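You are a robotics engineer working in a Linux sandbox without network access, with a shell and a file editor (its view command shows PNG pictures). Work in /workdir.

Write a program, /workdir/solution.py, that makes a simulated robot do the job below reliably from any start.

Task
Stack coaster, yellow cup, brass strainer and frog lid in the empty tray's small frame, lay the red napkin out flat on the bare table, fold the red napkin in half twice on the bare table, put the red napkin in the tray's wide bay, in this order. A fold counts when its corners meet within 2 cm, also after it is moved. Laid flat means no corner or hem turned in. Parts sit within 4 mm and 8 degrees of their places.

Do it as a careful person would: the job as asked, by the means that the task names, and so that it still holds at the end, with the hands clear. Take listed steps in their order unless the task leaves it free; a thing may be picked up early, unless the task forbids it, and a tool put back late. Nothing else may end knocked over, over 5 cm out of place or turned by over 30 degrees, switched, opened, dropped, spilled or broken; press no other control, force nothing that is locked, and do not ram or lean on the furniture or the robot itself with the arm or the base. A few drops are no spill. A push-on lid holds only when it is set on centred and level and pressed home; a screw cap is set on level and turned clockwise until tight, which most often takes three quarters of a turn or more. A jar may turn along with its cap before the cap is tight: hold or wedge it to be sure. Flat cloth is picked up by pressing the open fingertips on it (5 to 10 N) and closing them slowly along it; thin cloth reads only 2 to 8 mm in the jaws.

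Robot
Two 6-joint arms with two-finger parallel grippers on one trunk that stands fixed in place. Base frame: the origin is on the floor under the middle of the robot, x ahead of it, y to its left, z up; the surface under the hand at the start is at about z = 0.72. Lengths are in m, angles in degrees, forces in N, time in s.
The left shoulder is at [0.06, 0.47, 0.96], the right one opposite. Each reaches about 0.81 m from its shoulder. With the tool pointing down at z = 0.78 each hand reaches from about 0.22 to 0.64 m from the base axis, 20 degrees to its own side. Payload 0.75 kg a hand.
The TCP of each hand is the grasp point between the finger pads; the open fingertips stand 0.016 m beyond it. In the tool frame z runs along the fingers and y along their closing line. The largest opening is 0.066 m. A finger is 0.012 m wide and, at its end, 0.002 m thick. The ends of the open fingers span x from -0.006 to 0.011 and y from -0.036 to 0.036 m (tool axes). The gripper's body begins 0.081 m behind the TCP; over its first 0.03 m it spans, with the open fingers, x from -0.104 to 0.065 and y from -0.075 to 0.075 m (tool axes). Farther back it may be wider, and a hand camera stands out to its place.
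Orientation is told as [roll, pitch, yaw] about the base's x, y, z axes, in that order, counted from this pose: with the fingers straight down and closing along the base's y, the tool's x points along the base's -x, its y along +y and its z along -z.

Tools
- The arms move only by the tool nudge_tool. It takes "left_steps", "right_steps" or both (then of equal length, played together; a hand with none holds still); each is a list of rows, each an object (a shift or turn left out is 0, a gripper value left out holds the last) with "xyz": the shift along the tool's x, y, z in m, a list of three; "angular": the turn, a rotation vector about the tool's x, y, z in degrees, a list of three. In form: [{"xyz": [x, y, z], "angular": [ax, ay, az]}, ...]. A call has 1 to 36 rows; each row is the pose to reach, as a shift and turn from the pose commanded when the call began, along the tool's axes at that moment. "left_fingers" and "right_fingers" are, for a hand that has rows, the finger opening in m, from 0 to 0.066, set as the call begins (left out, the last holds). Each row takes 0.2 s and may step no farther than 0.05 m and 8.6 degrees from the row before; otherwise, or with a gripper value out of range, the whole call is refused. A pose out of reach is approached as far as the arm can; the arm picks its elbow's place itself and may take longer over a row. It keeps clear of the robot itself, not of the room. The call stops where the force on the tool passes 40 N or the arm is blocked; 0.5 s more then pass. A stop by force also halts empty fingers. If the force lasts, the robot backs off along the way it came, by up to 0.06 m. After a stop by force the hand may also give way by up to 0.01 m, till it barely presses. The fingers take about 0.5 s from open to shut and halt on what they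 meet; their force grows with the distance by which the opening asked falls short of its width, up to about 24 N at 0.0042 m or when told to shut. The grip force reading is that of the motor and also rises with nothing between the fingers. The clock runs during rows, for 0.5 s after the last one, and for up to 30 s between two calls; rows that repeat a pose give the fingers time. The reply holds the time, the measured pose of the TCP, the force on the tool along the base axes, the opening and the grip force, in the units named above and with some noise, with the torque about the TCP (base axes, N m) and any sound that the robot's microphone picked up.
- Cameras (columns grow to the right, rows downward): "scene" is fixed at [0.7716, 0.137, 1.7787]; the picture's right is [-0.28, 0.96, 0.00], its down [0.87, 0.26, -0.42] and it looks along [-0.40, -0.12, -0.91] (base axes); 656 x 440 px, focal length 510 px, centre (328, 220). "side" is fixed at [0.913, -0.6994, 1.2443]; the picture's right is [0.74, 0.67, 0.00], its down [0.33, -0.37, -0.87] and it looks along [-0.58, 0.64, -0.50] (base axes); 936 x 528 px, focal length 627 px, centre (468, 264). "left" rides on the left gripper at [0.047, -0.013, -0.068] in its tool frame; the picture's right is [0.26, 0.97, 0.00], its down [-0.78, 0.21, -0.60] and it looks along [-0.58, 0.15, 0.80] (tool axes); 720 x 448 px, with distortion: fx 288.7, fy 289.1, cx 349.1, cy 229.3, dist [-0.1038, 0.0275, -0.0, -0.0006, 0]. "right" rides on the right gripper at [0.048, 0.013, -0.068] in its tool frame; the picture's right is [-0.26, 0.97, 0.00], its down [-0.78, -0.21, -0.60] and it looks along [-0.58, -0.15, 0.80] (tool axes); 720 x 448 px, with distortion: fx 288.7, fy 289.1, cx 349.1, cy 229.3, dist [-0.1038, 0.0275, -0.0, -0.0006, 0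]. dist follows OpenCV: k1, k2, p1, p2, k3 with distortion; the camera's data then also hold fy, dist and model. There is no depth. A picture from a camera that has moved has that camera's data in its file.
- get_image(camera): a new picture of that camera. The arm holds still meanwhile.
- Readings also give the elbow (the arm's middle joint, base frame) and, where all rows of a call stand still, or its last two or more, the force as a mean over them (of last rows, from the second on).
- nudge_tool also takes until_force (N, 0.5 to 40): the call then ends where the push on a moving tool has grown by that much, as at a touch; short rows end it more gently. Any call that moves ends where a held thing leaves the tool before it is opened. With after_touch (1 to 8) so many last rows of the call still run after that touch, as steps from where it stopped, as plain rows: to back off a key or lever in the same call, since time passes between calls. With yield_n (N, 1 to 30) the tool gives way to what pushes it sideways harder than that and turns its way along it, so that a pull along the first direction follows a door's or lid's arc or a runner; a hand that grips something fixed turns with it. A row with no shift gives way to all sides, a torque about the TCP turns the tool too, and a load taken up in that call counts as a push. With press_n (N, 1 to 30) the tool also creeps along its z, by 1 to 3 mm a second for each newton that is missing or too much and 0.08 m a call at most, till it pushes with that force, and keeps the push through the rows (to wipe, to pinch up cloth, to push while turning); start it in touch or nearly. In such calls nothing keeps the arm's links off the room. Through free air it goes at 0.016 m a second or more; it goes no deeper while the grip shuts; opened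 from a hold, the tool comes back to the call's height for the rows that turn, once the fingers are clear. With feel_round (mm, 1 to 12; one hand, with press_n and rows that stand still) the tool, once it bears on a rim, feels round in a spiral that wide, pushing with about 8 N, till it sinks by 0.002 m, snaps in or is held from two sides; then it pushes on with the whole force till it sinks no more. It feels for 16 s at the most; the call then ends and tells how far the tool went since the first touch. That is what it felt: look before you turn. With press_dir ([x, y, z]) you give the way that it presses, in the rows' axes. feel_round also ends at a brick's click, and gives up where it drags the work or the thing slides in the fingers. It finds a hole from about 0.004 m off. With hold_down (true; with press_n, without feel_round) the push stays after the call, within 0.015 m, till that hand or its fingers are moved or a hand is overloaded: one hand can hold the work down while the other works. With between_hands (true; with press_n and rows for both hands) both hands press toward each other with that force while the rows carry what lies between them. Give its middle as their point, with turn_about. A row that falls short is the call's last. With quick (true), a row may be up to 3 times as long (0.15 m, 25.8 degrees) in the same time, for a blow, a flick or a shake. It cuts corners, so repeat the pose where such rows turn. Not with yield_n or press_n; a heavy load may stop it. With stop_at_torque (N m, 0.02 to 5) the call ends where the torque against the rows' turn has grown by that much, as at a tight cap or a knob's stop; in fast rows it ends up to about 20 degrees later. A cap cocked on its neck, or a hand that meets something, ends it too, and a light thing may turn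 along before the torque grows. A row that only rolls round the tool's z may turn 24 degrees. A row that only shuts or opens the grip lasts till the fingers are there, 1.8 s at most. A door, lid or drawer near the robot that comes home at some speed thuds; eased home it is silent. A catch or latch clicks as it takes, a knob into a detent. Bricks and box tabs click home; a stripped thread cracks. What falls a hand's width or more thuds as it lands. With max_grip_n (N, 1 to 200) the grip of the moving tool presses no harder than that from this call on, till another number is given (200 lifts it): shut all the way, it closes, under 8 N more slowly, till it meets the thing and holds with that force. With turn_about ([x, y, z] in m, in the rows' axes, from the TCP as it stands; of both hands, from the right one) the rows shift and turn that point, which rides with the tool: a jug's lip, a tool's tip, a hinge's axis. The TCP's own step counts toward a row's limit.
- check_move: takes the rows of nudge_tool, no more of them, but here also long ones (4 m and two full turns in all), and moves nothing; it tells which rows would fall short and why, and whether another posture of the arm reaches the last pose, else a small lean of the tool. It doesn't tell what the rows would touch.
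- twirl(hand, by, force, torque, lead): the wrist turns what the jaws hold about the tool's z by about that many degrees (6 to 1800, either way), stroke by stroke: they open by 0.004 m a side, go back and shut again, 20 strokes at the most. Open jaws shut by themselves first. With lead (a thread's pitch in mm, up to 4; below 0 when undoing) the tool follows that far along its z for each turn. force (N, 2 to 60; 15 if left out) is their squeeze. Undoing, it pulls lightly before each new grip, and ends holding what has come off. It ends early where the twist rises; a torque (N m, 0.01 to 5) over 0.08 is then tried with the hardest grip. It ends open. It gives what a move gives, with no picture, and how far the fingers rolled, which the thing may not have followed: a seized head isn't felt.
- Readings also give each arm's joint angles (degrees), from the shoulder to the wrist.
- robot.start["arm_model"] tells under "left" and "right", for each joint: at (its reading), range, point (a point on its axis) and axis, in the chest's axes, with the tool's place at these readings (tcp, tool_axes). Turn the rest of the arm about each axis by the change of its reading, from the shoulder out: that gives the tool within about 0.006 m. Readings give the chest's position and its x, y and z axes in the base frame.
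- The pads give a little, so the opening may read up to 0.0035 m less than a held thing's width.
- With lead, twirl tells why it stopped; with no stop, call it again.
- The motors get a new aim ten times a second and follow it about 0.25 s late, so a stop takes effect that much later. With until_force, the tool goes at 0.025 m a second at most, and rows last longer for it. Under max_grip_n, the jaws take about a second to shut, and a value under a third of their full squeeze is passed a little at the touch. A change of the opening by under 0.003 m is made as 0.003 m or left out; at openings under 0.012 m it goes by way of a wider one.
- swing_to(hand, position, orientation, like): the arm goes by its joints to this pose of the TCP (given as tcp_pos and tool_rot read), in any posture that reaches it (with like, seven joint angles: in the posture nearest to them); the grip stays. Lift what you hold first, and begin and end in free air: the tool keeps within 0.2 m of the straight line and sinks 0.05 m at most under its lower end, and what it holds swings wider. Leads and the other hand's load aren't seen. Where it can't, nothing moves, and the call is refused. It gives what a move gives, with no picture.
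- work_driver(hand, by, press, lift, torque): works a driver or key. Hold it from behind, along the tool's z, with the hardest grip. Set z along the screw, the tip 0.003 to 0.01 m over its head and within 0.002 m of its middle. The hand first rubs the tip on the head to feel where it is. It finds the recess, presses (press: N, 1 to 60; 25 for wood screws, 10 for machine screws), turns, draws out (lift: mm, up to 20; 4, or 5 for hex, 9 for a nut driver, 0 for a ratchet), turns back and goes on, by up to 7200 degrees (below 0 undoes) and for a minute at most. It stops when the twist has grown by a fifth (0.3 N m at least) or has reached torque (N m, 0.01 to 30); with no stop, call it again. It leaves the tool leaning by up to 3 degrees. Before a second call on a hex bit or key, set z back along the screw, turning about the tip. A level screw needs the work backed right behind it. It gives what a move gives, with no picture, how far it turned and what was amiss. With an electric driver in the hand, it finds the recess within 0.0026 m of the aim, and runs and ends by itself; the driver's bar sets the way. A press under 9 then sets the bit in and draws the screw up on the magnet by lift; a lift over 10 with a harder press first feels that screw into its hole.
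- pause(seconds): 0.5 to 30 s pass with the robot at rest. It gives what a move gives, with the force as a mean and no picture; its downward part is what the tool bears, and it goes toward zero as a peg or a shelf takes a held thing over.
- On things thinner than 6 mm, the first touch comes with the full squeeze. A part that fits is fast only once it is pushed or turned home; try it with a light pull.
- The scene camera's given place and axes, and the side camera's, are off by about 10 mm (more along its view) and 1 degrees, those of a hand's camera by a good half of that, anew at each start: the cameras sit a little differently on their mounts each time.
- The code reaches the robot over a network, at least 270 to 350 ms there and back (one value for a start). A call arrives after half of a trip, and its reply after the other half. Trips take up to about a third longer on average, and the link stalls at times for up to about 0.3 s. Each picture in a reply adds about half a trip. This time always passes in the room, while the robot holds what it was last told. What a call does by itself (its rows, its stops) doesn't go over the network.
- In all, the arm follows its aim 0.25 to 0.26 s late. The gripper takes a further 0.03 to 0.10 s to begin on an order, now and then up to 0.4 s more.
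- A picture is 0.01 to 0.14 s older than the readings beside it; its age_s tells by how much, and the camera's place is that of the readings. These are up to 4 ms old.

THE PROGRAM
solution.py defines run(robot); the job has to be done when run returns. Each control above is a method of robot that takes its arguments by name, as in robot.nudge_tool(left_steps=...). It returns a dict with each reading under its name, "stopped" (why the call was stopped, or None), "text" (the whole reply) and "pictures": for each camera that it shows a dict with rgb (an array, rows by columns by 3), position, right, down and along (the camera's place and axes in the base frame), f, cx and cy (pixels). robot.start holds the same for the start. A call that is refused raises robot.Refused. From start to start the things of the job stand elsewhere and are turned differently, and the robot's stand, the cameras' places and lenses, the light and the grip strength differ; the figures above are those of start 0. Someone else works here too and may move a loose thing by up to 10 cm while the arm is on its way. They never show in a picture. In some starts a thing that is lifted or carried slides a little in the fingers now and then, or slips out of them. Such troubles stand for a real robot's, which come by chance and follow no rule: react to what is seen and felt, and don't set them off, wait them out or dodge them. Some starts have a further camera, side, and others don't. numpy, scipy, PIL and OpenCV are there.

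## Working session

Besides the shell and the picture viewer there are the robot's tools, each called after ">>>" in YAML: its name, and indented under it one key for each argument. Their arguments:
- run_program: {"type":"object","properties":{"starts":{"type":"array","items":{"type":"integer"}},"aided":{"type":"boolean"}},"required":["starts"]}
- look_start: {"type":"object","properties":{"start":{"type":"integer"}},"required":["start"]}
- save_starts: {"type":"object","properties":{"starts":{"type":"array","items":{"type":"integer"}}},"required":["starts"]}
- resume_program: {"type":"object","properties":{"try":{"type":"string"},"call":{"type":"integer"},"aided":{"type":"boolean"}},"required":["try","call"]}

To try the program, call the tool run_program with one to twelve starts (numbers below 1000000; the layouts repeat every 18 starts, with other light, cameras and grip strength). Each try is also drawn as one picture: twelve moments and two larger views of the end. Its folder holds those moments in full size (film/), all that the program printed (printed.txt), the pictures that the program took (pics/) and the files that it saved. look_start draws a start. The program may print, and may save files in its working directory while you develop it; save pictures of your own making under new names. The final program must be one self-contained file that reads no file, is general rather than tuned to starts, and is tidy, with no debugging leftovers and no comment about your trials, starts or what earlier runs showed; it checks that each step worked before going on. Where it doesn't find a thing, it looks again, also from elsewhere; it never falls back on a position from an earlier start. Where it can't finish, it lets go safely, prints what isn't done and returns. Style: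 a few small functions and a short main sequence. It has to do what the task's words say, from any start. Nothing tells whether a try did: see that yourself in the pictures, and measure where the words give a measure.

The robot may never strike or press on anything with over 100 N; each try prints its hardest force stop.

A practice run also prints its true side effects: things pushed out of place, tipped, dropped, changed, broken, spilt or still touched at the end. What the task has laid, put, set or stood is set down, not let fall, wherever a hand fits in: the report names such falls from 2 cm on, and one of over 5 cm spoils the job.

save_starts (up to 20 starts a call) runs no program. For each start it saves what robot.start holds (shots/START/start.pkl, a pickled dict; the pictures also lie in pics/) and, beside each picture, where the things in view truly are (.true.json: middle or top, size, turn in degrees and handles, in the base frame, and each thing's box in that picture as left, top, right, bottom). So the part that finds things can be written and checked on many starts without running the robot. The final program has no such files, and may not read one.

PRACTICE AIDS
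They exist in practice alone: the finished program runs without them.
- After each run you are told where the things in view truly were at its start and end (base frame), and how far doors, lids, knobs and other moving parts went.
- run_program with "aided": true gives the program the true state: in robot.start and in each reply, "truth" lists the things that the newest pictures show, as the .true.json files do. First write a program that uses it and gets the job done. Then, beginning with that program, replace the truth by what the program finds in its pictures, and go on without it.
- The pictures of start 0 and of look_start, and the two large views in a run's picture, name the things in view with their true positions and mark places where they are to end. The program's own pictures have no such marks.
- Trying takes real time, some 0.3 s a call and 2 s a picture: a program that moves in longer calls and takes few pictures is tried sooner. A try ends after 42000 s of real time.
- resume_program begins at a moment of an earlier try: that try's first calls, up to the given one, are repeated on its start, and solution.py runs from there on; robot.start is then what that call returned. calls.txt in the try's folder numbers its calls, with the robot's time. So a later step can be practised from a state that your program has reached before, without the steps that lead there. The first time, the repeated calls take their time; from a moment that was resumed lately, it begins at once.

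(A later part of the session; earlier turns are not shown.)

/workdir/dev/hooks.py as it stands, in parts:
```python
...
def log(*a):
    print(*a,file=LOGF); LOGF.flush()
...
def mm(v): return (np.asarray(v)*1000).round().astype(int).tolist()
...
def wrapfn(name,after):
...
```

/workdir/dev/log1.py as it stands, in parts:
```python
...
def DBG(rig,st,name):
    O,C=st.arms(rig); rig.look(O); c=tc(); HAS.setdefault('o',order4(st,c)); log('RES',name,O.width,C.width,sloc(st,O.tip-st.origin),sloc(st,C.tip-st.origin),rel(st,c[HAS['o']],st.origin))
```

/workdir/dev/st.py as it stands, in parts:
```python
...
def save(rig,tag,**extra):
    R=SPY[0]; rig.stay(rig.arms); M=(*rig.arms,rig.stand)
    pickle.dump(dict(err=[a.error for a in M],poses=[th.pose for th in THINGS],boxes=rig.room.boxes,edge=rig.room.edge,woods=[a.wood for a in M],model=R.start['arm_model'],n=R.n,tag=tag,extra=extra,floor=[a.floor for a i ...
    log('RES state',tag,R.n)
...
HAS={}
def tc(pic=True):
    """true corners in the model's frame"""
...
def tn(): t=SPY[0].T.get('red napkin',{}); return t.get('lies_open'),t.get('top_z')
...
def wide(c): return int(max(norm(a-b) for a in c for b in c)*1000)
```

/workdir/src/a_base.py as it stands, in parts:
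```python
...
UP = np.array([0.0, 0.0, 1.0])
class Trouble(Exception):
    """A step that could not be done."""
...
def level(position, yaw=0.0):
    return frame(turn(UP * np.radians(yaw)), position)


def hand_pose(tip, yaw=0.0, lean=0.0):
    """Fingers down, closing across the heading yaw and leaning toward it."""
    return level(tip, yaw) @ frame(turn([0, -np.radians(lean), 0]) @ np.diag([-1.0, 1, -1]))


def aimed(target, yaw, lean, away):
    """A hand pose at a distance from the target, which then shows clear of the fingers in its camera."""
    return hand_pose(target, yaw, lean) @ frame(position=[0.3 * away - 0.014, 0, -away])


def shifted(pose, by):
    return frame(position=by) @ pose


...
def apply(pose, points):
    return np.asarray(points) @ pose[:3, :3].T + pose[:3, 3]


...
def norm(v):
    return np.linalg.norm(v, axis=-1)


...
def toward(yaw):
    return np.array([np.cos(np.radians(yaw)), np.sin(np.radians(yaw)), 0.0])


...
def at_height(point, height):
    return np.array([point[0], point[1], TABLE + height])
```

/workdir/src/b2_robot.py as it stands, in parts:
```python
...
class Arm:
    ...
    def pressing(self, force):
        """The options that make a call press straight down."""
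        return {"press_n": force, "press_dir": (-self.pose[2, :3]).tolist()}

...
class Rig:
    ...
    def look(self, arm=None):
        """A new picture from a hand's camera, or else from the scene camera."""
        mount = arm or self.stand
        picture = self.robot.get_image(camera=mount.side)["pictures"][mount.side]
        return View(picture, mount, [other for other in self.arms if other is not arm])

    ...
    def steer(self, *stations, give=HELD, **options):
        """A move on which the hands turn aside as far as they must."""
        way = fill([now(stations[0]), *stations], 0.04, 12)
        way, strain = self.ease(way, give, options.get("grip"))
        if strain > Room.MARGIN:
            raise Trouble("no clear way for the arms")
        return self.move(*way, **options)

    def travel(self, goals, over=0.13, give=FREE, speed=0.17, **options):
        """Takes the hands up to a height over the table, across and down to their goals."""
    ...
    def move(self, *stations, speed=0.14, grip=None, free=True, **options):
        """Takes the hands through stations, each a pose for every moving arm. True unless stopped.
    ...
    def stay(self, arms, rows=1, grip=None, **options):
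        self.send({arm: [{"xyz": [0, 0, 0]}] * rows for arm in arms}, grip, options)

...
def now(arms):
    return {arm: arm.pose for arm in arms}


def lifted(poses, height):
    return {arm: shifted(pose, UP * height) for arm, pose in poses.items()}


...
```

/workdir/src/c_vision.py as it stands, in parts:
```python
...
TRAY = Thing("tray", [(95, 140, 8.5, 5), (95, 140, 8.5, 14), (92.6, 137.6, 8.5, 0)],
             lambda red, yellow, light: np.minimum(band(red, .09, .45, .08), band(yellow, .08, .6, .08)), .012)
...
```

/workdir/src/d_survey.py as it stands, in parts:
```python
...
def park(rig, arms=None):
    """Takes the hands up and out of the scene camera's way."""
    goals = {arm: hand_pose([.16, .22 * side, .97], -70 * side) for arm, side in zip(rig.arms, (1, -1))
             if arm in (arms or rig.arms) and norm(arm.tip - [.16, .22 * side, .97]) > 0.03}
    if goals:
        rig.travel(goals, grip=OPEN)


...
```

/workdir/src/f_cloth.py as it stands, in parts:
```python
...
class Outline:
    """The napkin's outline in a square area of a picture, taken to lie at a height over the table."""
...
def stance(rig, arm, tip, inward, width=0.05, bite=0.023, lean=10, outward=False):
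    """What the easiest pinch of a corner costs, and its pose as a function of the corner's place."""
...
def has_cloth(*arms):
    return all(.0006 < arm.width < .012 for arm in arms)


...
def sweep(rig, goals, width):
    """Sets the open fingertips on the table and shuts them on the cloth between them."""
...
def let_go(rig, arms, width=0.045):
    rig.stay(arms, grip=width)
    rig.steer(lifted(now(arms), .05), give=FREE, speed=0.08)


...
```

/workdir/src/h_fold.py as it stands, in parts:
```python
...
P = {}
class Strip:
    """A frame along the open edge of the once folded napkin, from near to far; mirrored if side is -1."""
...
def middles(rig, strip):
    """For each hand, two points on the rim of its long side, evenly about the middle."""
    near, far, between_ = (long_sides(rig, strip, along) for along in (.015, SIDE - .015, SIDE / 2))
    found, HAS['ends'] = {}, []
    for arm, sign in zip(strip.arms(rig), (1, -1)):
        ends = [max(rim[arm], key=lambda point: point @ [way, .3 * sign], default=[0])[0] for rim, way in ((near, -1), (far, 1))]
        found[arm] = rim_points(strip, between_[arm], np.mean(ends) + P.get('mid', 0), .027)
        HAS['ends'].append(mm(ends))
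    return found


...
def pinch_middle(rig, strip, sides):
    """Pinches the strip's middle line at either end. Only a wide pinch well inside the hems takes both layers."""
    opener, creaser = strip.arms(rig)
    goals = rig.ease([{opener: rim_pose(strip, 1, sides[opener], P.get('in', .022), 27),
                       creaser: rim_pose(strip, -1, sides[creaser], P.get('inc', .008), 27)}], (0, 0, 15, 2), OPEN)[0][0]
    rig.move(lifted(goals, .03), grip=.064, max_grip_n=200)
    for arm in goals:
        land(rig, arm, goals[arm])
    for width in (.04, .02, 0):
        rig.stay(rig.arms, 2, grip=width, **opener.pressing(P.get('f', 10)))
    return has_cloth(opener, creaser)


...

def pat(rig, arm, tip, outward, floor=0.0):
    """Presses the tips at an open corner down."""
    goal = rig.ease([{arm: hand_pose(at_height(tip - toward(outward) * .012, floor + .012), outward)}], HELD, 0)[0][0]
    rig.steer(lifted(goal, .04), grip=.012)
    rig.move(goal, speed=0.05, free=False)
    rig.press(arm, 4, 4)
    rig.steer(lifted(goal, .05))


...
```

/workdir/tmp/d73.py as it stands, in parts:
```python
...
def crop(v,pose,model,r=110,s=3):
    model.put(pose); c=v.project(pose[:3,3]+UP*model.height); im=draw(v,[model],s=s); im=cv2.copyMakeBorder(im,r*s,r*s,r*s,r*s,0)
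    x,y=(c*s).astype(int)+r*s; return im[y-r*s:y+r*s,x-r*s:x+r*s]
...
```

```bash
cd /workdir && cat src/e_stack.py; cat dev/st.py dev/log1.py dev/x11.py build.sh r.sh
```

```text
# ---------------------------------------------------------------- the stack

# Height of the fingertips over a part's foot when it is held, and of its foot over the table in the stack.
GRIP = {COASTER: .0038, CUP: .031, STRAINER: .0235, LID: .0035}
SEAT = {COASTER: .006, CUP: .020, STRAINER: .048, LID: .0735}
# How much of a part's outline shows clearly when it sits in its place.
CLEARLY = {COASTER: .64, CUP: .72, STRAINER: .35, LID: .65}
NO_WAY = 1e4


def seat(part):
    """The part's pose in the stack."""
    return TRAY.pose @ frame(position=[0, -.094, SEAT[part]])


def grip_pose(part, place, yaw, lean):
    sine = np.sin(np.radians(lean))
    return hand_pose(place + UP * (GRIP[part] + .007 * abs(sine)) + toward(yaw) * .006 * sine, yaw, lean)


def easiest(rig, arm, part, pose, lean, slack):
    """The heading at which the arm grips a part in this pose most easily, and what that costs."""
    outward = heading(pose[:3, 3] - arm.shoulder)
    turns = np.arange(-90, 91, 10) if part.round else np.add.outer([0, 180], [-slack, 0, slack]).ravel()
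    yaws = outward + wrap(turns + (0 if part.round else heading(pose[:3, 0]) - outward))
    poses = [shifted(grip_pose(part, pose[:3, 3], yaw, lean), UP * rise) for yaw in yaws for rise in (0, .05)]
    over = rig.room.arm_strain(arm, np.array(poses), OPEN)[1].reshape(len(yaws), -1).max(1)
    costs = 3000 * np.maximum(over + .012, 0) + np.abs(yaws - outward) / 10 + NO_WAY * (over > .003)
    costs += 0 if part.round else 2 * np.abs(wrap(turns, 180))
    return costs.min(), yaws[costs.argmin()]


def plan_grip(rig, part, start, goal):
    """The cost, arm, lean and headings of the best grip to take a part up and set it down at the goal."""
    plans = []
    for arm in rig.arms:
        for lean in range(-40, 56 if part is CUP else 46, 5):
            (cost, take), (more, put) = easiest(rig, arm, part, start, lean, 9), easiest(rig, arm, part, goal, lean, 0)
            plans.append((cost + more + abs(lean - 5) + 20 * (arm is rig.right), arm, lean, take, put))
    return min(plans, key=lambda plan: plan[0])


def mark(rig, part):
    """Tells the room where a part stands."""
    top = part.hull[:, 2].max() + 0.025 * (part is LID)
    rig.room.put(part.name, part.place + UP * top / 2, [*part.half, top / 2], part.yaw)


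def find_again(rig, part):
    """Looks for a part that is not where it was, first with the scene camera, then with the hands'."""
    park(rig)
    for arm in (None, *rig.arms):
        if arm:
            rig.travel({arm: aimed(at_height(TRAY.place + [.12, -.2, 0], 0), heading(TRAY.place - arm.shoulder), 20, .25)})
        view = rig.look(arm)
        if find_parts(view, [part], DISH.place - [.25, .1, 0], TRAY.place + [.38, .2, 0]):
            stacked = norm((part.place - seat(part)[:3, 3])[:2]) < .03
            part.put(shifted(part.pose, UP * (SEAT[part] if stacked else .007) * (rig.room.top_near(part.place, 0) > TABLE)))
            if part.fit([view]) > 0.3:
                return
        park(rig)
    raise Trouble(f"cannot find the {part.name}")


def still_there(part, view):
    """Refines a part's place in a picture. False if it is not to be seen near where it was."""
    before = part.pose
    part.put(before, part.LYING / 6)
    return part.fit([view]) > 0.25 and norm(part.place - before[:3, 3]) < 0.012


def holds(arm):
    return 0.046 < arm.width < 0.059


def take(rig, arm, part, yaw, lean):
    """Looks at a part on the way down to it, grips and lifts it. False if it had moved or is not held."""
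    for rise in (.1, .02 + part.height):
        pose = shifted(grip_pose(part, part.place, yaw, lean), UP * rise)
        rig.travel({arm: pose if rise < .1 else aimed(pose[:3, 3] - UP * rise, yaw, lean, rise)},
                   over=.13 * (rise == .1), grip=OPEN)
        if not still_there(part, rig.look(arm)):
            return False
    goal = {arm: grip_pose(part, part.place, yaw, lean)}
    if rig.move(lifted(goal, .025), speed=0.07) and rig.lower(goal, within=.002):
        rig.stay([arm], grip=0, max_grip_n=22)
    part.in_hand = np.linalg.inv(arm.pose) @ part.pose
    rig.move(lifted(now([arm]), .025), speed=0.06, grip=None if holds(arm) else OPEN)
    return holds(arm)


def in_hand(rig, arm, part):
    """Measures how the part sits in the fingers."""
    part.put(arm.pose @ part.in_hand, part.LOOSE * (1 if part.round else np.array([1, .3, 1, .2, 1, .3])))
    if part.fit([rig.look(arm)], (24, 16, 10, 6, 4, 3)) > 0.25:
        part.in_hand = np.linalg.inv(arm.pose) @ part.pose


def carry(rig, arm, part, end):
    """Takes the held part low over whatever is in its way, to just above the hand's end pose."""
    way = [now([arm]), *fill([now([arm]), {arm: arm.halfway(arm.pose, end)}, {arm: end}], 0.02, 12)]
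    feet = [(station[arm] @ part.in_hand)[:3, 3] for station in way]
    tops = [min(rig.room.top_near(foot, part.half.max() + .035), TABLE + .085) for foot in feet]
    rig.steer(*[lifted(station, top + .018 - foot[2]) for station, foot, top in zip(way, feet, tops)],
              give=(0.003, 10, 10, 5), speed=0.12)


def set_down(rig, arm, part, goal, yaw):
    """Carries the held part to its goal and sets it down there. False if it is lost on the way."""
    def hand(rise):
        spin = yaw + 90 - heading((goal @ np.linalg.inv(part.in_hand))[:3, 1])
        spin = spin if part.round else 180 * round(spin / 180)
        return {arm: shifted(goal @ level([0, 0, 0], spin) @ np.linalg.inv(part.in_hand), UP * rise)}

    carry(rig, arm, part, hand(0)[arm])
    clear = rig.room.top_near(goal[:3, 3], 0) - goal[2, 3]
    for rise in (.024, .012):
        if not holds(arm):
            return False
        rig.move(hand(clear + rise), speed=0.06)
        in_hand(rig, arm, part)
    for attempt in range(3):
        rig.lower(hand(.002 * (part is LID)), min(clear, .003) + .005, .0008, part.in_hand[:3, 3])
        if norm((arm.pose @ part.in_hand - goal)[:2, 3]) < .0014:
            break
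    held = holds(arm)
    part.put(arm.pose @ part.in_hand)
    rig.stay([arm], grip=arm.width + .008)
    rig.move(lifted(now([arm]), .02), speed=0.04)
    rig.move(lifted(now([arm]), .03), grip=OPEN)
    return held


def drag(rig, part, goal):
    """Draws a flat part over the table with shut fingertips."""
    arm = rig.left
    touch = unit(at_height(arm.shoulder - part.place, -TABLE)) * .01 + UP * part.hull[:, 2].max()
    outward, places = heading(part.place - arm.shoulder), np.linspace(part.place, goal[:3, 3], 5)
    way, strain = min((rig.ease([{arm: hand_pose(place + touch, outward + side, 30)} for place in places], HELD, 0)
                       for side in (0, 45, 90)), key=lambda way: max(way[1], .002))
    if strain > Room.MARGIN:
        raise Trouble(f"cannot reach the {part.name}")
    rig.travel({arm: way[0][arm] @ frame(position=[.01, 0, -.07])}, grip=OPEN)
    if still_there(part, rig.look(arm)):
        rig.move(lifted(way[0], .02), lifted(way[0], .003), grip=0, speed=0.04)
        rig.press(arm, 4, 4)
        rig.move(*[lifted(station, arm.tip[2] - way[0][arm][2, 3]) for station in way[1:]], speed=0.04, **arm.pressing(4))
        rig.steer(lifted(now([arm]), .04), speed=0.08)


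def bring_nearer(rig, part):
    """Moves a part that no hand can take to the stack to a free spot from which one can."""
    options = []
    for way in range(90, 300, 30):
        for distance in np.arange(.025, .23, .025):
            goal = shifted(part.pose, toward(way) * distance)
            if max(rig.room.top_near(point, .012) for point in apply(goal, part.hull[4::9])) == TABLE:
                cost = plan_grip(rig, part, goal, seat(part))[0] + 200 * distance
                options.append((cost + (plan_grip(rig, part, part.pose, goal)[0] if part.round else 0), goal))
            elif not part.round:
                break
    cost, goal = min(options, key=lambda option: option[0], default=(NO_WAY, None))
    if cost >= NO_WAY:
        raise Trouble(f"cannot reach the {part.name}")
    if part.round:
        shift(rig, part, goal, *plan_grip(rig, part, part.pose, goal)[1:])
    else:
        drag(rig, part, goal)


def shift(rig, part, goal, arm, lean, taken, put):
    park(rig, [other for other in rig.arms if other is not arm])
    return take(rig, arm, part, taken, lean) and set_down(rig, arm, part, goal, put)


def seated(rig, arm, part, within):
    """Measures a part on the stack from two sides, and tells whether it sits in its place."""
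    goal, views = seat(part), []
    outward = heading(goal[:3, 3] - arm.shoulder)
    for side in (-45, 35):
        rig.travel({arm: aimed(goal[:3, 3] + UP * part.height, outward + side, 0, .085)}, over=0)
        views.append(rig.look(arm))
    TRAY.put(TRAY.pose, TRAY.LYING / 4)
    TRAY.fit([view.without(part) for view in views])
    sway = .12 if part is CUP else .005
    part.put(seat(part), np.array([.003, .003, .001, sway, sway, .03]))
    clear = part.fit(views, (8, 5, 4, 3)) > CLEARLY[part]
    if clear and norm(part.error[:2]) < within and norm(part.error[3:5]) < .056 and abs(part.error[5]) < .02:
        return True
    guesses = []
    for by in [0 * UP] + [toward(way) * far for way in range(0, 360, 60) for far in (.007, .015)]:
        part.put(shifted(seat(part), by), part.LOOSE * [1, 1, .3, 1, 1, 1])
        guesses.append((part.fit(views), part.pose))
    part.put(max(guesses, key=lambda guess: guess[0])[1])
    return False


def stack(rig, part):
    """Puts one part on the stack."""
    for other in PARTS:
        mark(rig, other)
    del rig.room.boxes[part.name]
    for attempt in range(8):
        cost, *plan = plan_grip(rig, part, part.pose, seat(part))
        if cost >= NO_WAY:
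            bring_nearer(rig, part)
        if cost >= NO_WAY or not shift(rig, part, seat(part), *plan):
            find_again(rig, part)
        elif seated(rig, plan[0], part, .0028 + .0002 * attempt):
            return mark(rig, part)
    raise Trouble(f"the {part.name} does not sit in its place")
# ---- states and cloth logging
def skey(r): return f"/workdir/states/{r['t']:.1f}_{r['left_joint angles'][0]:.0f}_{r['right_joint angles'][1]:.0f}.pkl"
def save(rig,tag,**extra):
    R=SPY[0]; rig.stay(rig.arms); M=(*rig.arms,rig.stand)
    pickle.dump(dict(err=[a.error for a in M],poses=[th.pose for th in THINGS],boxes=rig.room.boxes,edge=rig.room.edge,woods=[a.wood for a in M],model=R.start['arm_model'],n=R.n,tag=tag,extra=extra,floor=[a.floor for a in rig.arms],play=[a.play for a in rig.arms],sent=[a.sent for a in rig.arms]),open(skey(R.last),'wb'))
    log('RES state',tag,R.n)
def begin(robot,force=None):
    R=Spy(robot); SPY.append(R)
    if R.start['t']<1: return R,Rig(R),None,{}
    import glob
    key=lambda f:np.array([float(x) for x in f.split('/')[-1][:-4].split('_')])
    fs=sorted(glob.glob('/workdir/states/*.pkl'),key=lambda f:np.abs(key(f)-key(skey(R.start))).sum())
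    if force: fs=glob.glob(f'/workdir/states/{force}*.pkl')
    log('state file',fs[0],skey(R.start))
    S=pickle.load(open(fs[0],'rb')); R.start=dict(R.start); R.start['arm_model']=S['model']; rig=Rig(R); R.n=S['n']
    for a,e,w in zip((*rig.arms,rig.stand),S['err'],S['woods']): a.error,a.wood=e,w
    for th,p in zip(THINGS,S['poses']): th.put(p)
    for a,p,s in zip(rig.arms,S.get('play',[]),S.get('sent',[])):
        if not force: a.play,a.sent=p,s
    for a,f in zip(rig.arms,S.get('floor',[])): a.floor=f
    rig.room.boxes,rig.room.edge=S['boxes'],S['edge']
    return R,rig,S['tag'],S['extra']
HAS={}
def tc(pic=True):
    """true corners in the model's frame"""
    R=SPY[0]
    if pic:
        if HAS.get('side',True):
            try: R.get_image(camera='side')
            except Exception: HAS['side']=False; R.n-=0
        if not HAS.get('side',True): R.get_image(camera='scene')
    if 'red napkin' not in R.T: return np.zeros((4,3))
    g=(TRAY.place-tfoot(TRAY))*[1,1,0]
    return np.array(R.T['red napkin']['own_corners'])+np.nan_to_num(g)
def tn(): t=SPY[0].T.get('red napkin',{}); return t.get('lies_open'),t.get('top_z')
def sloc(st,v): v=np.asarray(v); return mm([v@st.along,v@st.across,v[2]])
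def nearest(c,p): return int(np.argmin(norm((c-p)[:,:2])))
def wide(c): return int(max(norm(a-b) for a in c for b in c)*1000)
def h_draw(r,rig): c=tc(); log('RES draw',mm(c),tn())
wrapfn('draw_out',h_draw)
def h_over(r,rig,arms=None):
    c=tc(False); log('RES  overview area',round(r.area,4),'tips',[(nearest(c,t[0]),mm(t[0]-c[nearest(c,t[0])])[:2],round(t[1])) for t in r.tips()],tn())
wrapfn('overview',h_over)
def h_close(r,rig,corners,w):
    c=tc(False); log('RES  close',r and [(a.side[0],nearest(c,t[0]),mm(t[0]-c[nearest(c,t[0])]),round(t[1])) for a,t in r.items()])
wrapfn('close_ups',h_close)
def h_sweep(r,rig,goals,w):
    c=tc(); log('RES  sweep',r,[(a.side[0],a.width,show(g),mm(a.tip-g[:3,3]),[mm((p-a.tip)@a.pose[:3,:3]) for p in c if norm(p-a.tip)<.05]) for a,g in goals.items()])
wrapfn('sweep',h_sweep)
def h_spread(r,rig,site): c=tc(); log('RES spread',sides(c),tn())
wrapfn('spread',h_spread)
def h_lay(r,rig): c=tc(False); log('RES laid',mm(norm(r-np.roll(r,1,0))),mm(norm(r-np.roll(r,2,0))[:2]),'true',*sides(c),tn(),[mm(p-c[nearest(c,p)])[:2] for p in r])
wrapfn('lay_out',h_lay)
def h_plan(r,rig): log('RES strip',r.origin[:2],r.yaw,r.side); HAS['strip']=r
wrapfn('plan_strip',h_plan)
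def h_hang(r,rig,start,st): c=tc(); log('RES half',round(r,4),[a.width for a in rig.arms])
wrapfn('hang_and_land',h_hang)
def h_lower(r,rig,g,w):
    c=tc(False); st=HAS['strip']; log('RES lower',[(sloc(st,p-st.origin)[:2],sloc(st,p-c[nearest(c,p)])[:2],'SAME'*int(norm(p-q)<1e-9)) for p,q in zip(r,g)]); HAS['low']=[nearest(c,p) for p in r]
wrapfn('lower_corners',h_lower)
TOPS=[]
def top(view,st,h=.003):
    a,c=np.meshgrid(np.arange(-.03,.31,.0006),np.arange(.04,-.18,-.0006)); pts=st.origin+a[...,None]*st.along+c[...,None]*st.across+UP*h
    im=sample(view.rgb,view.project(pts)).copy()
    for x in np.arange(0,.3,.05): cv2.line(im,(int((x+.03)/.0006),0),(int((x+.03)/.0006),400),(0,255,0),1)
    for y in np.arange(0,-.16,-.05): cv2.line(im,(0,int((.04-y)/.0006)),(600,int((.04-y)/.0006)),(0,255,0),1)
    TOPS.append(im); cv2.imwrite(f'top{len(TOPS)}.png',im[...,::-1])
def order4(st,c):
    i=np.argsort(c@st.along); n=sorted(i[:2],key=lambda k:c[k,2]); f=sorted(i[2:],key=lambda k:c[k,2]); return [n[1],n[0],f[0],f[1]]
def rel(st,c,o): return [sloc(st,p-o) for p in c]
def h_f1(r,rig,corners):
    if r is None: return log('RES F1 none')
    c=tc(); out=[]
    for b in HAS['low'][::-r.side]:
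        t=min((i for i in range(4) if i not in HAS['low']),key=lambda i:norm(c[i]-c[b])); out.append((sloc(r,c[b]-r.origin),sloc(r,c[t]-c[b])))
    log('RES F1 (bottom, top-bottom) near',*out[0],'far',*out[1],round(r.yaw))
wrapfn('fold_once',h_f1)
def h_sides(r,rig,st):
    c=tc(False); HAS.setdefault('o',order4(st,c)); log('RES sides',[sloc(st,p.mean(0)-st.origin)[:2] for p in r.values()],HAS.get('ends'),rel(st,c[HAS['o']],st.origin))
wrapfn('middles',h_sides)
def h_mid(r,rig,st,sd): O,C=st.arms(rig); rig.look(O); c=tc(); HAS.setdefault('o',order4(st,c)); log('RES middle',r,O.width,C.width,sloc(st,O.tip-sd[O].mean(0)),sloc(st,C.tip-sd[C].mean(0)),rel(st,c[HAS['o']],O.tip))
wrapfn('pinch_middle',h_mid)
def h_f2(r,rig,st,sd=None):
    if r is None: return log('RES F2 none')
    c=tc(); fl=Strip([0,0],0,st.side); log('RES F2',wide(c),rel(fl,c[HAS['o']],at_height(c.mean(0),0)),sloc(fl,c.mean(0)-r))
    park(rig); top(rig.look(),Strip(c.mean(0)-[.2,0,0],0,st.side))
wrapfn('fold_again',h_f2)
def h_pat(r,rig,arm,tip,out,floor=0): c=tc(); log('RES pat',wide(c),mm((c[np.argsort(c[:,2])]-tip)@level([0,0,0],out-45)[:3,:3]))
wrapfn('pat',h_pat)
def h_stow(r,rig,tip,out): park(rig); c=tc(); log('RES STOW',r,wide(c),mm(c[np.argsort(c[:,2])]-apply(TRAY.pose,[0,.044,0])))
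wrapfn('stow',h_stow)

def DBG(rig,st,name):
    O,C=st.arms(rig); rig.look(O); c=tc(); HAS.setdefault('o',order4(st,c)); log('RES',name,O.width,C.width,sloc(st,O.tip-st.origin),sloc(st,C.tip-st.origin),rel(st,c[HAS['o']],st.origin))
def run(robot):
    global HOLD
    P.update(popq() if robot.start['t']>1 else {}); STOP=P.get('stop')
    R,rig,tag,X=begin(robot,P.get('force'))
    try:
        if tag is None:
            survey(rig)
            for p in PARTS: stack(rig,p)
            park(rig); rig.look(); log('RES final',[trel(p)[:2] for p in PARTS]); tag='stacked'; save(rig,tag)
        if tag=='stacked' and STOP!=tag:
            X['corners']=lay_out(rig); tag='laid'; save(rig,tag,**X)
        if tag=='laid' and STOP!=tag:
            st=fold_once(rig,X['corners'])
            if st is None: raise Trouble('f1')
            X['strip']=(st.origin,st.yaw,st.side); tag='once'; save(rig,tag,**X)
        if tag=='once' and STOP!=tag:
            st=Strip(*X['strip']); X['far']=fold_again(rig,st,X.get('sides') and dict(zip(rig.arms,X['sides'])))
            if X['far'] is None: raise Trouble('f2')
            tag='twice'; save(rig,tag,**X)
        if tag=='twice' and STOP!=tag:
            st=Strip(*X['strip']); stow(rig,X['far'],45*st.side); save(rig,'stowed',**X)
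    except Trouble as e: log('RES Trouble',e); tc()
    except Exception: log('RES Error',traceback.format_exc()[-600:])
    dump(R)
#!/bin/sh
# usage: build.sh [dev main]; without argument: the final program
cd /workdir
if [ -n "$1" ]; then cat src/*.py dev/hooks.py "$@" > solution.py; else cat src/*.py > solution.py; fi
python3 -m py_compile solution.py && wc -l solution.py
#!/bin/sh
cd /workdir; for r in $(ls -d runs/* | tail -$1); do echo $r; grep -E "^RES|Error|Trouble|blocked|out of reach" $r/dev.txt $r/printed.txt -h | cut -c1-240; done; python3 tmp/cr.py "$@"
```

```bash
cd /workdir && sed -n 1,75p dev/hooks.py; cat tmp/cr.py; nproc; free -g | head -2; df -h /workdir | tail -1; du -sh runs
```

```text
# ---- dev hooks
import re, pickle, os, time, builtins, traceback
np.set_printoptions(precision=4,suppress=True,linewidth=200)
T0=time.time(); LOGF=open('dev.txt','w')
def log(*a):
    print(*a,file=LOGF); LOGF.flush()
class Spy:
    def __init__(s,robot):
        s.r=robot; s.start=robot.start; s.Refused=robot.Refused; s.n=0; s.T={}; s.last=robot.start; s.see(robot.start); s.pics=[]
    def see(s,r):
        for t in r.get('truth',[]) or []: s.T[t['name']]=t
    def nudge_tool(s,**k):
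        s.n+=1; r=s.r.nudge_tool(**k); s.see(r); s.last=r
        hs=[h for h in ('left','right') if h+'_steps' in k]
        log(f"#{s.n} t={r['t']} rt={time.time()-T0:.0f}",len(k[hs[0]+'_steps']),{a:b for a,b in k.items() if 'steps' not in a},*[f"{h[0]}:{r[h+'_tcp_pos']}{r[h+'_tool_rot']} F{r[h+'_force']} w{r[h+'_grip_width']}" for h in hs],r['stopped'] or '',[l for l in r['text'].split('\n') if not re.match(r't:|(left|right)_(tcp_pos|tool_rot|force|torque|grip_width|grip_force|joint angles|elbow):|chest |stops so|\w+ joints allow',l)] or '')
        return r
    def get_image(s,**k):
        s.n+=1; r=s.r.get_image(**k); s.see(r); log(f'#{s.n} pic',k)
        s.pics.append((s.n,k['camera'],{a:b for a,b in s.last.items() if a not in('pictures','arm_model')},{a:b for a,b in r['pictures'][k['camera']].items() if a!='rgb'},r.get('truth')))
        return r
    def __getattr__(s,a):
        def f(**k):
            s.n+=1; r=getattr(s.r,a)(**k); log(f'#{s.n}',a,r['text'][:300] if a=='check_move' else ''); return r
        return f
def load_cal(rig,run):
    for arm in rig.arms:
        p=pickle.load(open(f'/workdir/{run}/p2_{arm.side}.pkl','rb'))[0]
        arm.error=np.r_[p[:6],p[18:21],p[6:12]]
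        arm.error[4]+=p[16]*0.0
def nap(R,*cams):
    for c in cams or ['scene']: R.get_image(camera=c)
    t=R.T['red napkin']; log('NAP',t['own_corners'],t['lies_open'],t['top_z']); return np.array(t['own_corners'])
JL=[]
_move=Rig.move
def _spy_move(self,*st,**k):
    pre={a:(a.joints.copy(),a.play.copy()) for a in st[0]}; ok=_move(self,*st,**k)
    for a,g in st[-1].items():
        log('   miss',a.side[0],((a.tip-g[:3,3])*1000).round(1))
    return ok
Rig.move=_spy_move
def devrig(robot,run='runs/003_start0',start=0):
    R=Spy(robot)
    if 'arm_model' not in R.start:
        log('no arm model'); R.start=dict(R.start); R.start['arm_model']=pickle.load(open(f'/workdir/shots/{start}/start.pkl','rb'))['arm_model']
    rig=Rig(R)
    if run: load_cal(rig,run)
    import glob,json
    T={t['name']:t for f in glob.glob(f'/workdir/shots/{start}/pics/*.true.json') for t in json.load(open(f))['things']}
    t=np.array(T['guest tray']['centre']); d=T['bamboo dish']; room=rig.room
    room.put('tray',t,[.095,.14,.008]); room.put('stack',[t[0],t[1]-.0915,.775],[.026,.026,.055])
    room.put('dish',d['centre'],[.086,.086,.011],d['yaw']); room.put('crate',[t[0]+.115+.2,t[1]+.04+.2,.875],[.2,.2,.155])
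    return R,rig
def diag(c,i):
    d=unit(unit((c[i-1]-c[i])*[1,1,0])+unit((c[(i+1)%4]-c[i])*[1,1,0])); return d
def sides(c): return (norm((c-np.roll(c,-1,0))[:,:2])*1000).round(), (norm((c-np.roll(c,2,0))[:2,:2])*1000).round()
def hview(R,arm): return View(R.get_image(camera=arm.side)['pictures'][arm.side],arm)
def redpts(v,h=.002):
    t=v.tints-v.mount.wood; m=((t[...,0]-t[...,1]>.3)&(v.rgb[...,0]>50)&(t[...,1]<.05)).astype(np.uint8); m=cv2.morphologyEx(m,cv2.MORPH_OPEN,np.ones((3,3)))
    cs=cv2.findContours(m,cv2.RETR_EXTERNAL,cv2.CHAIN_APPROX_NONE)[0]
    return v.ground(max(cs,key=cv2.contourArea)[:,0],h)
def popq():
    L=open('/workdir/dev/q.txt').read().strip().split('\n'); open('/workdir/dev/q.txt','w').write('\n'.join(L[1:])+'\n'); log('RES Q',L[0]); return eval(L[0])
EDGE=.011; FLOOR={'left':.0005,'right':.005}
def cpose(p,yaw,lean):
    g=hand_pose(np.zeros(3),yaw,lean); return shifted(g,np.array(p)-apply(g,[EDGE,0,0]))
def spose(a,corner,yaw,lean,bite,z=0):
    for le in np.arange(lean,61,2.):
        inn=min(.017,.003/np.tan(np.radians(max(le,1))))
        g=cpose(at_height(np.array([corner[0],corner[1],0])+toward(yaw)*(bite-inn),FLOOR[a.side]+z),yaw,le)
        if norm(apply(g,[0,0,-.216])-a.shoulder)<.572: return g
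    log('RES FAR',a.side,corner,yaw,z); return g
def up(G,z): return {a:shifted(g,UP*z) for a,g in G.items()}
def dsweep(R,rig,G,w=.05,press=6,pic=False,**k):
    rig.move(up(G,.06),up(G,.02),grip=w); rig.move(up(G,-.001),speed=.05,free=False)
    for a,g in G.items():
import sys,glob
from PIL import Image,ImageDraw
# cr.py NRUNS NPICS COLS [pattern] [width]: last pictures; side cropped to the work area
n,k,cols=map(int,sys.argv[1:4]); pat=sys.argv[4].split('|') if len(sys.argv)>4 else ['side']; w=int(sys.argv[5]) if len(sys.argv)>5 else 480; h=int(w*.66)
fs=[f for r in sorted(glob.glob('runs/*'))[-n:] for f in [f for f in sorted(glob.glob(r+'/pics/*.png'),key=lambda f:int(f.split('/')[-1].split('_')[0])) if any(p in f.split('/')[-1] for p in pat)][-k:]]
W=Image.new('RGB',(w*cols,h*((len(fs)+cols-1)//cols)))
for i,f in enumerate(fs):
    im=Image.open(f); im=im.crop((370,170,700,388)) if 'side' in f else im.crop((120,60,640,403)) if 'scene' not in f else im
    im=im.resize((w,h),Image.LANCZOS); ImageDraw.Draw(im).text((2,2),f[5:8]+' '+f.split('/')[-1][:-4],fill=(0,255,0)); W.paste(im,(w*(i%cols),h*(i//cols)))
W.save('tmp/v.png')
2
               total        used        free      shared  buff/cache   available
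Mem:               3           0           3           0           0           3
/dev/vda        252G  3.7G   78G   5% /
2.0G	runs
```

```bash
cd /workdir && cat runs/097_start1/dev.txt | grep RES | cut -c1-220; cat runs/111_start1/dev.txt | grep RES | cut -c1-220; tail -3 runs/111_start1/calls.txt | cut -c1-200
```

```text
RES Q dict()
RES strip [ 0.2938 -0.0532] -10 -1
RES  close [('l', 1, [2, -3, -3], -28), ('r', 2, [5, 1, 1], 57)]
RES  sweep True [('l', 0.002, 'hd-43 t10>-43', [1, -2, -2], [[17, 0, -4]]), ('r', 0.002, 'hd47 t10>47', [3, 3, -5], [[20, 4, -11]])]
RES half 0.1233 [0.002, 0.0017]
RES lower [([0, 29], [4, -2], ''), ([271, -6], [0, -2], '')]
RES lower [([2, 27], [5, 0], ''), ([264, -33], [-2, -4], '')]
RES lower [([3, 32], [5, -2], ''), ([266, -32], [0, -1], '')]
RES F1 (bottom, top-bottom) near [-5, 5, 1] [10, 0, 0] far [271, 1, 1] [4, 0, 8] 4
RES state once 247
RES sides [[[54, 1, 2], [234, -4, 2]], [[53, -123, 6], [233, -125, 6]]] [[2, 286], [-1, 288]] [[5, 5, 1], [-5, 5, 1], [271, 1, 1], [275, 2, 9]]
RES sides [[[116, 3, 2], [176, 3, 2]], [[113, -136, 6], [173, -133, 6]]] [[1, 292], [5, 281]] [[4, -4, 2], [-5, -1, 1], [272, -5, 1], [279, -5, 10]]
RES middle True 0.0029 0.0038 [4, -32, 6] [6, 24, -1] [[-110, 33, -4], [-131, 32, -7], [106, 18, -7], [107, 31, -6]]
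RES F2 29 [[-15, 9, 6], [11, 7, 4], [3, -14, 2], [1, -1, 6]] [-7, 5, 5]
RES state twice 289
RES  close [('l', 0, [2, 1, -1], 136)]
RES  sweep True [('l', 0.0023, 'hd-45 t15>-45', [-1, -7, -1], [[-10, -3, -12], [4, -2, -12], [-2, -1, -13], [7, -1, -6]])]
RES STOW True 17 [[45, -46, 15], [45, -56, 17], [50, -48, 25], [55, -56, 26]]
RES state stowed 308
RES Q {}
RES middle True 0.0029 0.0041 [5, -34, 1] [0, 25, 4] [[-80, 36, 2], [-112, 41, -2], [104, 25, -2], [105, 21, 6]]
RES F2 49 [[-27, 10, 8], [-2, 17, 5], [12, -13, 1], [16, -13, 1]] [-19, 3, 4]
RES state twice 372
RES  close [('l', 2, [2, 3, 2], 151)]
RES  sweep True [('l', 0.0049, 'hd-45 t10>-45', [1, -10, 2], [[-22, 0, -11], [-12, -20, 4], [-23, -7, -18], [-11, -1, 1]])]
RES STOW True 207 [[71, -68, 11], [-25, 98, 16], [-84, -1, 16], [78, -82, 24]]
RES state stowed 390
388 700.5 s nudge_tool
389 700.8 s get_image
390 702.0 s nudge_tool
```

```bash
cd /workdir && ls runs/097_start1/film | tail -4; ls runs/097_start1/pics | tail -8; python3 - <<'E'
from PIL import Image
import glob
fs=sorted(glob.glob('runs/097_start1/pics/*side.png'),key=lambda f:int(f.split('/')[-1].split('_')[0]))
print(fs[-4:])
W=Image.new('RGB',(1200,800))
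for i,f in enumerate(fs[-4:]):
    W.paste(Image.open(f).crop((420,120,780,360)).resize((600,400),Image.LANCZOS),(600*(i%2),400*(i//2)))
W.save('tmp/v.png')
E
```

```text
08_625s.png
09_625s.png
10_659s.png
11_671s.png
395_scene.json
395_scene.png
398_left.json
398_left.png
405_side.json
405_side.png
415_side.json
415_side.png
['runs/097_start1/pics/386_side.png', 'runs/097_start1/pics/393_side.png', 'runs/097_start1/pics/405_side.png', 'runs/097_start1/pics/415_side.png']
```

View /workdir/tmp/v.png

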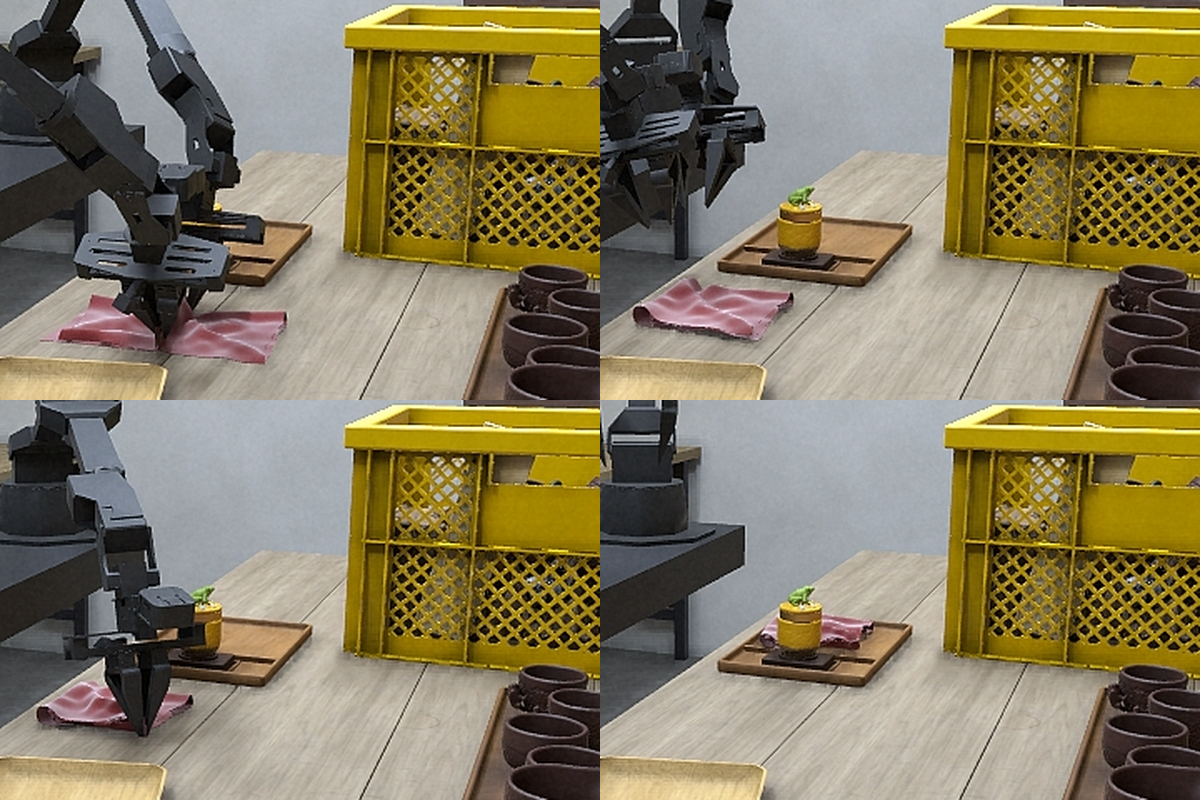

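```bash
cd /workdir && cp -r src bak/src_111 && python3 - <<'E'
import re
def sub(f,a,b):
    s=open(f).read(); assert s.count(a)==1,(f,a,s.count(a)); open(f,'w').write(s.replace(a,b))
sub('src/b2_robot.py','''        """A move on which the hands turn aside as far as they must."""''','''        """A move on which the hands turn aside as far as they must, and pass by a station that stops them."""''')
sub('src/b2_robot.py','''        return self.move(*way, **options)

    def travel''','''        for attempt in range(3):
            if self.move(*way, **options):
                return True
            reached = np.argmin([sum(norm(arm.tip - goal[:3, 3]) for arm, goal in goals.items()) for goals in way])
            way = way[reached + 2:] or way[-1:]
        return False

    def travel''')
s=open('src/h_fold.py').read()
s=s[:s.index('def pat(')]+'''def open_corner(rig, guess, outward):
    """Where the outermost hems at the folded napkin's open corner meet, as the left hand sees it."""
    rig.travel({rig.left: aimed(at_height(guess, 0), outward, -5, .09)}, over=.1, grip=.064)
    outline = Outline(rig.look(rig.left), guess, .08, .006)
    rim = outline.rim[outline.real]
    if outline.area < .001:
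        raise Trouble("the folded napkin is not where it was laid")
    rim = rim[norm(rim - rim[np.argmax(rim @ toward(outward))]) < .045]
    return at_height(sum(way * max(rim @ way) for way in (toward(outward + 45), toward(outward - 45))), 0)


def lift_packet(rig, guess, outward):
    """Gathers the four corners in the left hand and lifts the folded napkin by them."""
    arm, corner = rig.left, open_corner(rig, guess, outward)
    if not sweep(rig, {arm: stance(rig, arm, corner, outward + 180, .064, P.get('bite', .034), 0, True)[1](corner)}, .064):
        return False
    grip, inward = arm.pose, -toward(outward)
    rig.steer(*[{arm: shifted(grip, UP * rise + inward * back)} for rise, back in ((.04, 0), (.13, .03), (.22, .07))],
              free=False)
    return has_cloth(arm)


def lay_packet(rig, corner, yaw):
    """Draws the hanging napkin down along a heading, so that its open corner comes to lie at this point."""
    arm = rig.left

    def hand(back, height, lean):
        return {arm: hand_pose(corner - toward(yaw) * back + UP * height, yaw, lean)}

    rig.steer(hand(.21, .22, 0), free=False)
    rig.steer(hand(.2, .17, 0), hand(.16, .145, 15), hand(.095, .115, 15), hand(.033, .055, 25), speed=0.1, free=False)
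    rig.steer(hand(0, .012, 25), speed=0.05)
    held = has_cloth(arm)
    let_go(rig, [arm], .04)
    return held


def gather(rig, guess, outward):
    """Evens the folded napkin's corners: lifts it by them and lays it on the table again."""
    park(rig, [rig.right])
    return lift_packet(rig, guess, outward) and lay_packet(rig, at_height(guess, 0), outward)


def stow(rig, guess, outward):
    """Lays the folded napkin in the tray's wide bay."""
    corner, yaw = apply(TRAY.pose, [.066, -.022, .007]), TRAY.yaw - 45
    if not lift_packet(rig, guess, outward):
        return False
    rig.steer(lifted(now([rig.left]), .09), {rig.left: hand_pose(corner - toward(yaw) * .12 + UP * .31, yaw, 15)}, free=False)
    return lay_packet(rig, corner, yaw)
'''
s=s.replace('''    for width in (.04, .02, 0):
        rig.stay(rig.arms, 2, grip=width, **opener.pressing(P.get('f', 10)))
''','''    for width in (.04, .02):
        rig.stay(rig.arms, 2, grip=width, **opener.pressing(P.get('f', 10)))
    rig.stay(rig.arms, 1, grip=0, **(opener.pressing(6) if P.get('fin') else {}))
''').replace("P.get('mid', 0)","P.get('mid', .008)")
open('src/h_fold.py','w').write(s)
s=open('dev/log1.py').read()
s=s[:s.index('def h_pat')]+'''def dg(c,o,yaw): return mm((c[HAS['o']]-o)@level([0,0,0],yaw)[:3,:3])
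def h_oc(r,rig,g,out): c=tc(False); log('RES  corner',mm(r-g)[:2],dg(c,r,out))
wrapfn('open_corner',h_oc)
def h_lp(r,rig,corner,yaw): c=tc(); log('RES PACKET',r,wide(c),dg(c,corner,yaw),tn())
wrapfn('lay_packet',h_lp)
def h_stow(r,rig,tip,out): park(rig); rig.look(); c=tc(); log('RES STOW',r,wide(c),mm(c[np.argsort(c[:,2])]-apply(TRAY.pose,[0,.044,0])))
wrapfn('stow',h_stow)
'''+s[s.index('\ndef DBG'):]
open('dev/log1.py','w').write(s)
s=open('dev/x11.py').read()
s=s.replace("STOP=P.get('stop')","STOP=P.get('stop')\n    if robot.start['t']<1: P.update(variant(robot)); log('RES P',P)")
s=s.replace("""            st=Strip(*X['strip']); stow(""","""            st=Strip(*X['strip'])
            if not gather(rig,X['far'],45*st.side): raise Trouble('gather')
            tag='even'; save(rig,tag,**X)
        if tag=='even' and STOP!=tag:
            st=Strip(*X['strip']); stow(""")
s="def variant(robot):\n    r=np.random.default_rng(int(robot.start['pictures']['scene']['rgb'].sum())); return dict(fin=int(r.integers(2)))\n"+s
open('dev/x11.py','w').write(s)
E
sed -n 75,139p dev/hooks.py | grep -n "wrapfn\|def " | cut -c1-170; ./build.sh dev/st.py dev/log1.py dev/x11.py
```

```text
9:def pair(rig,mid,psi,half,z,lean,bite=.023,spread=45):
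13:def seecorner(R,a,guess,yaw,h=.004,r=.05):
15:def scenepts(R):
17:def span(rig): return norm(rig.left.tip-rig.right.tip)
18:def rpose(a,p,yaw,lean):
30:def tips(rig,mid,psi,half,z,lean,spread=45):
32:def spread4(c): return (max(norm(a-b) for a in c for b in c)*1000).round(), ((c-c.mean(0))*1000).round().tolist()
33:def tilted(tip,yaw,to,tilt):
36:def mm(v): return (np.asarray(v)*1000).round().astype(int).tolist()
37:def loc(v,psi): return mm(np.asarray(v)@level([0,0,0],psi)[:3,:3])
38:def show(P):
41:def _spy_ease(self,st,*a,**k):
44:def rolled(a,low,h,tilt,w,cam=1):
51:def tfoot(th):
53:def trel(th):
56:def wrapfn(name,after):
58:    def g(*a,**k):
65:def dump(R): pickle.dump(({k:v for k,v in R.start.items() if k!='pictures'},R.pics),open('log.pkl','wb'))
1767 solution.py
```

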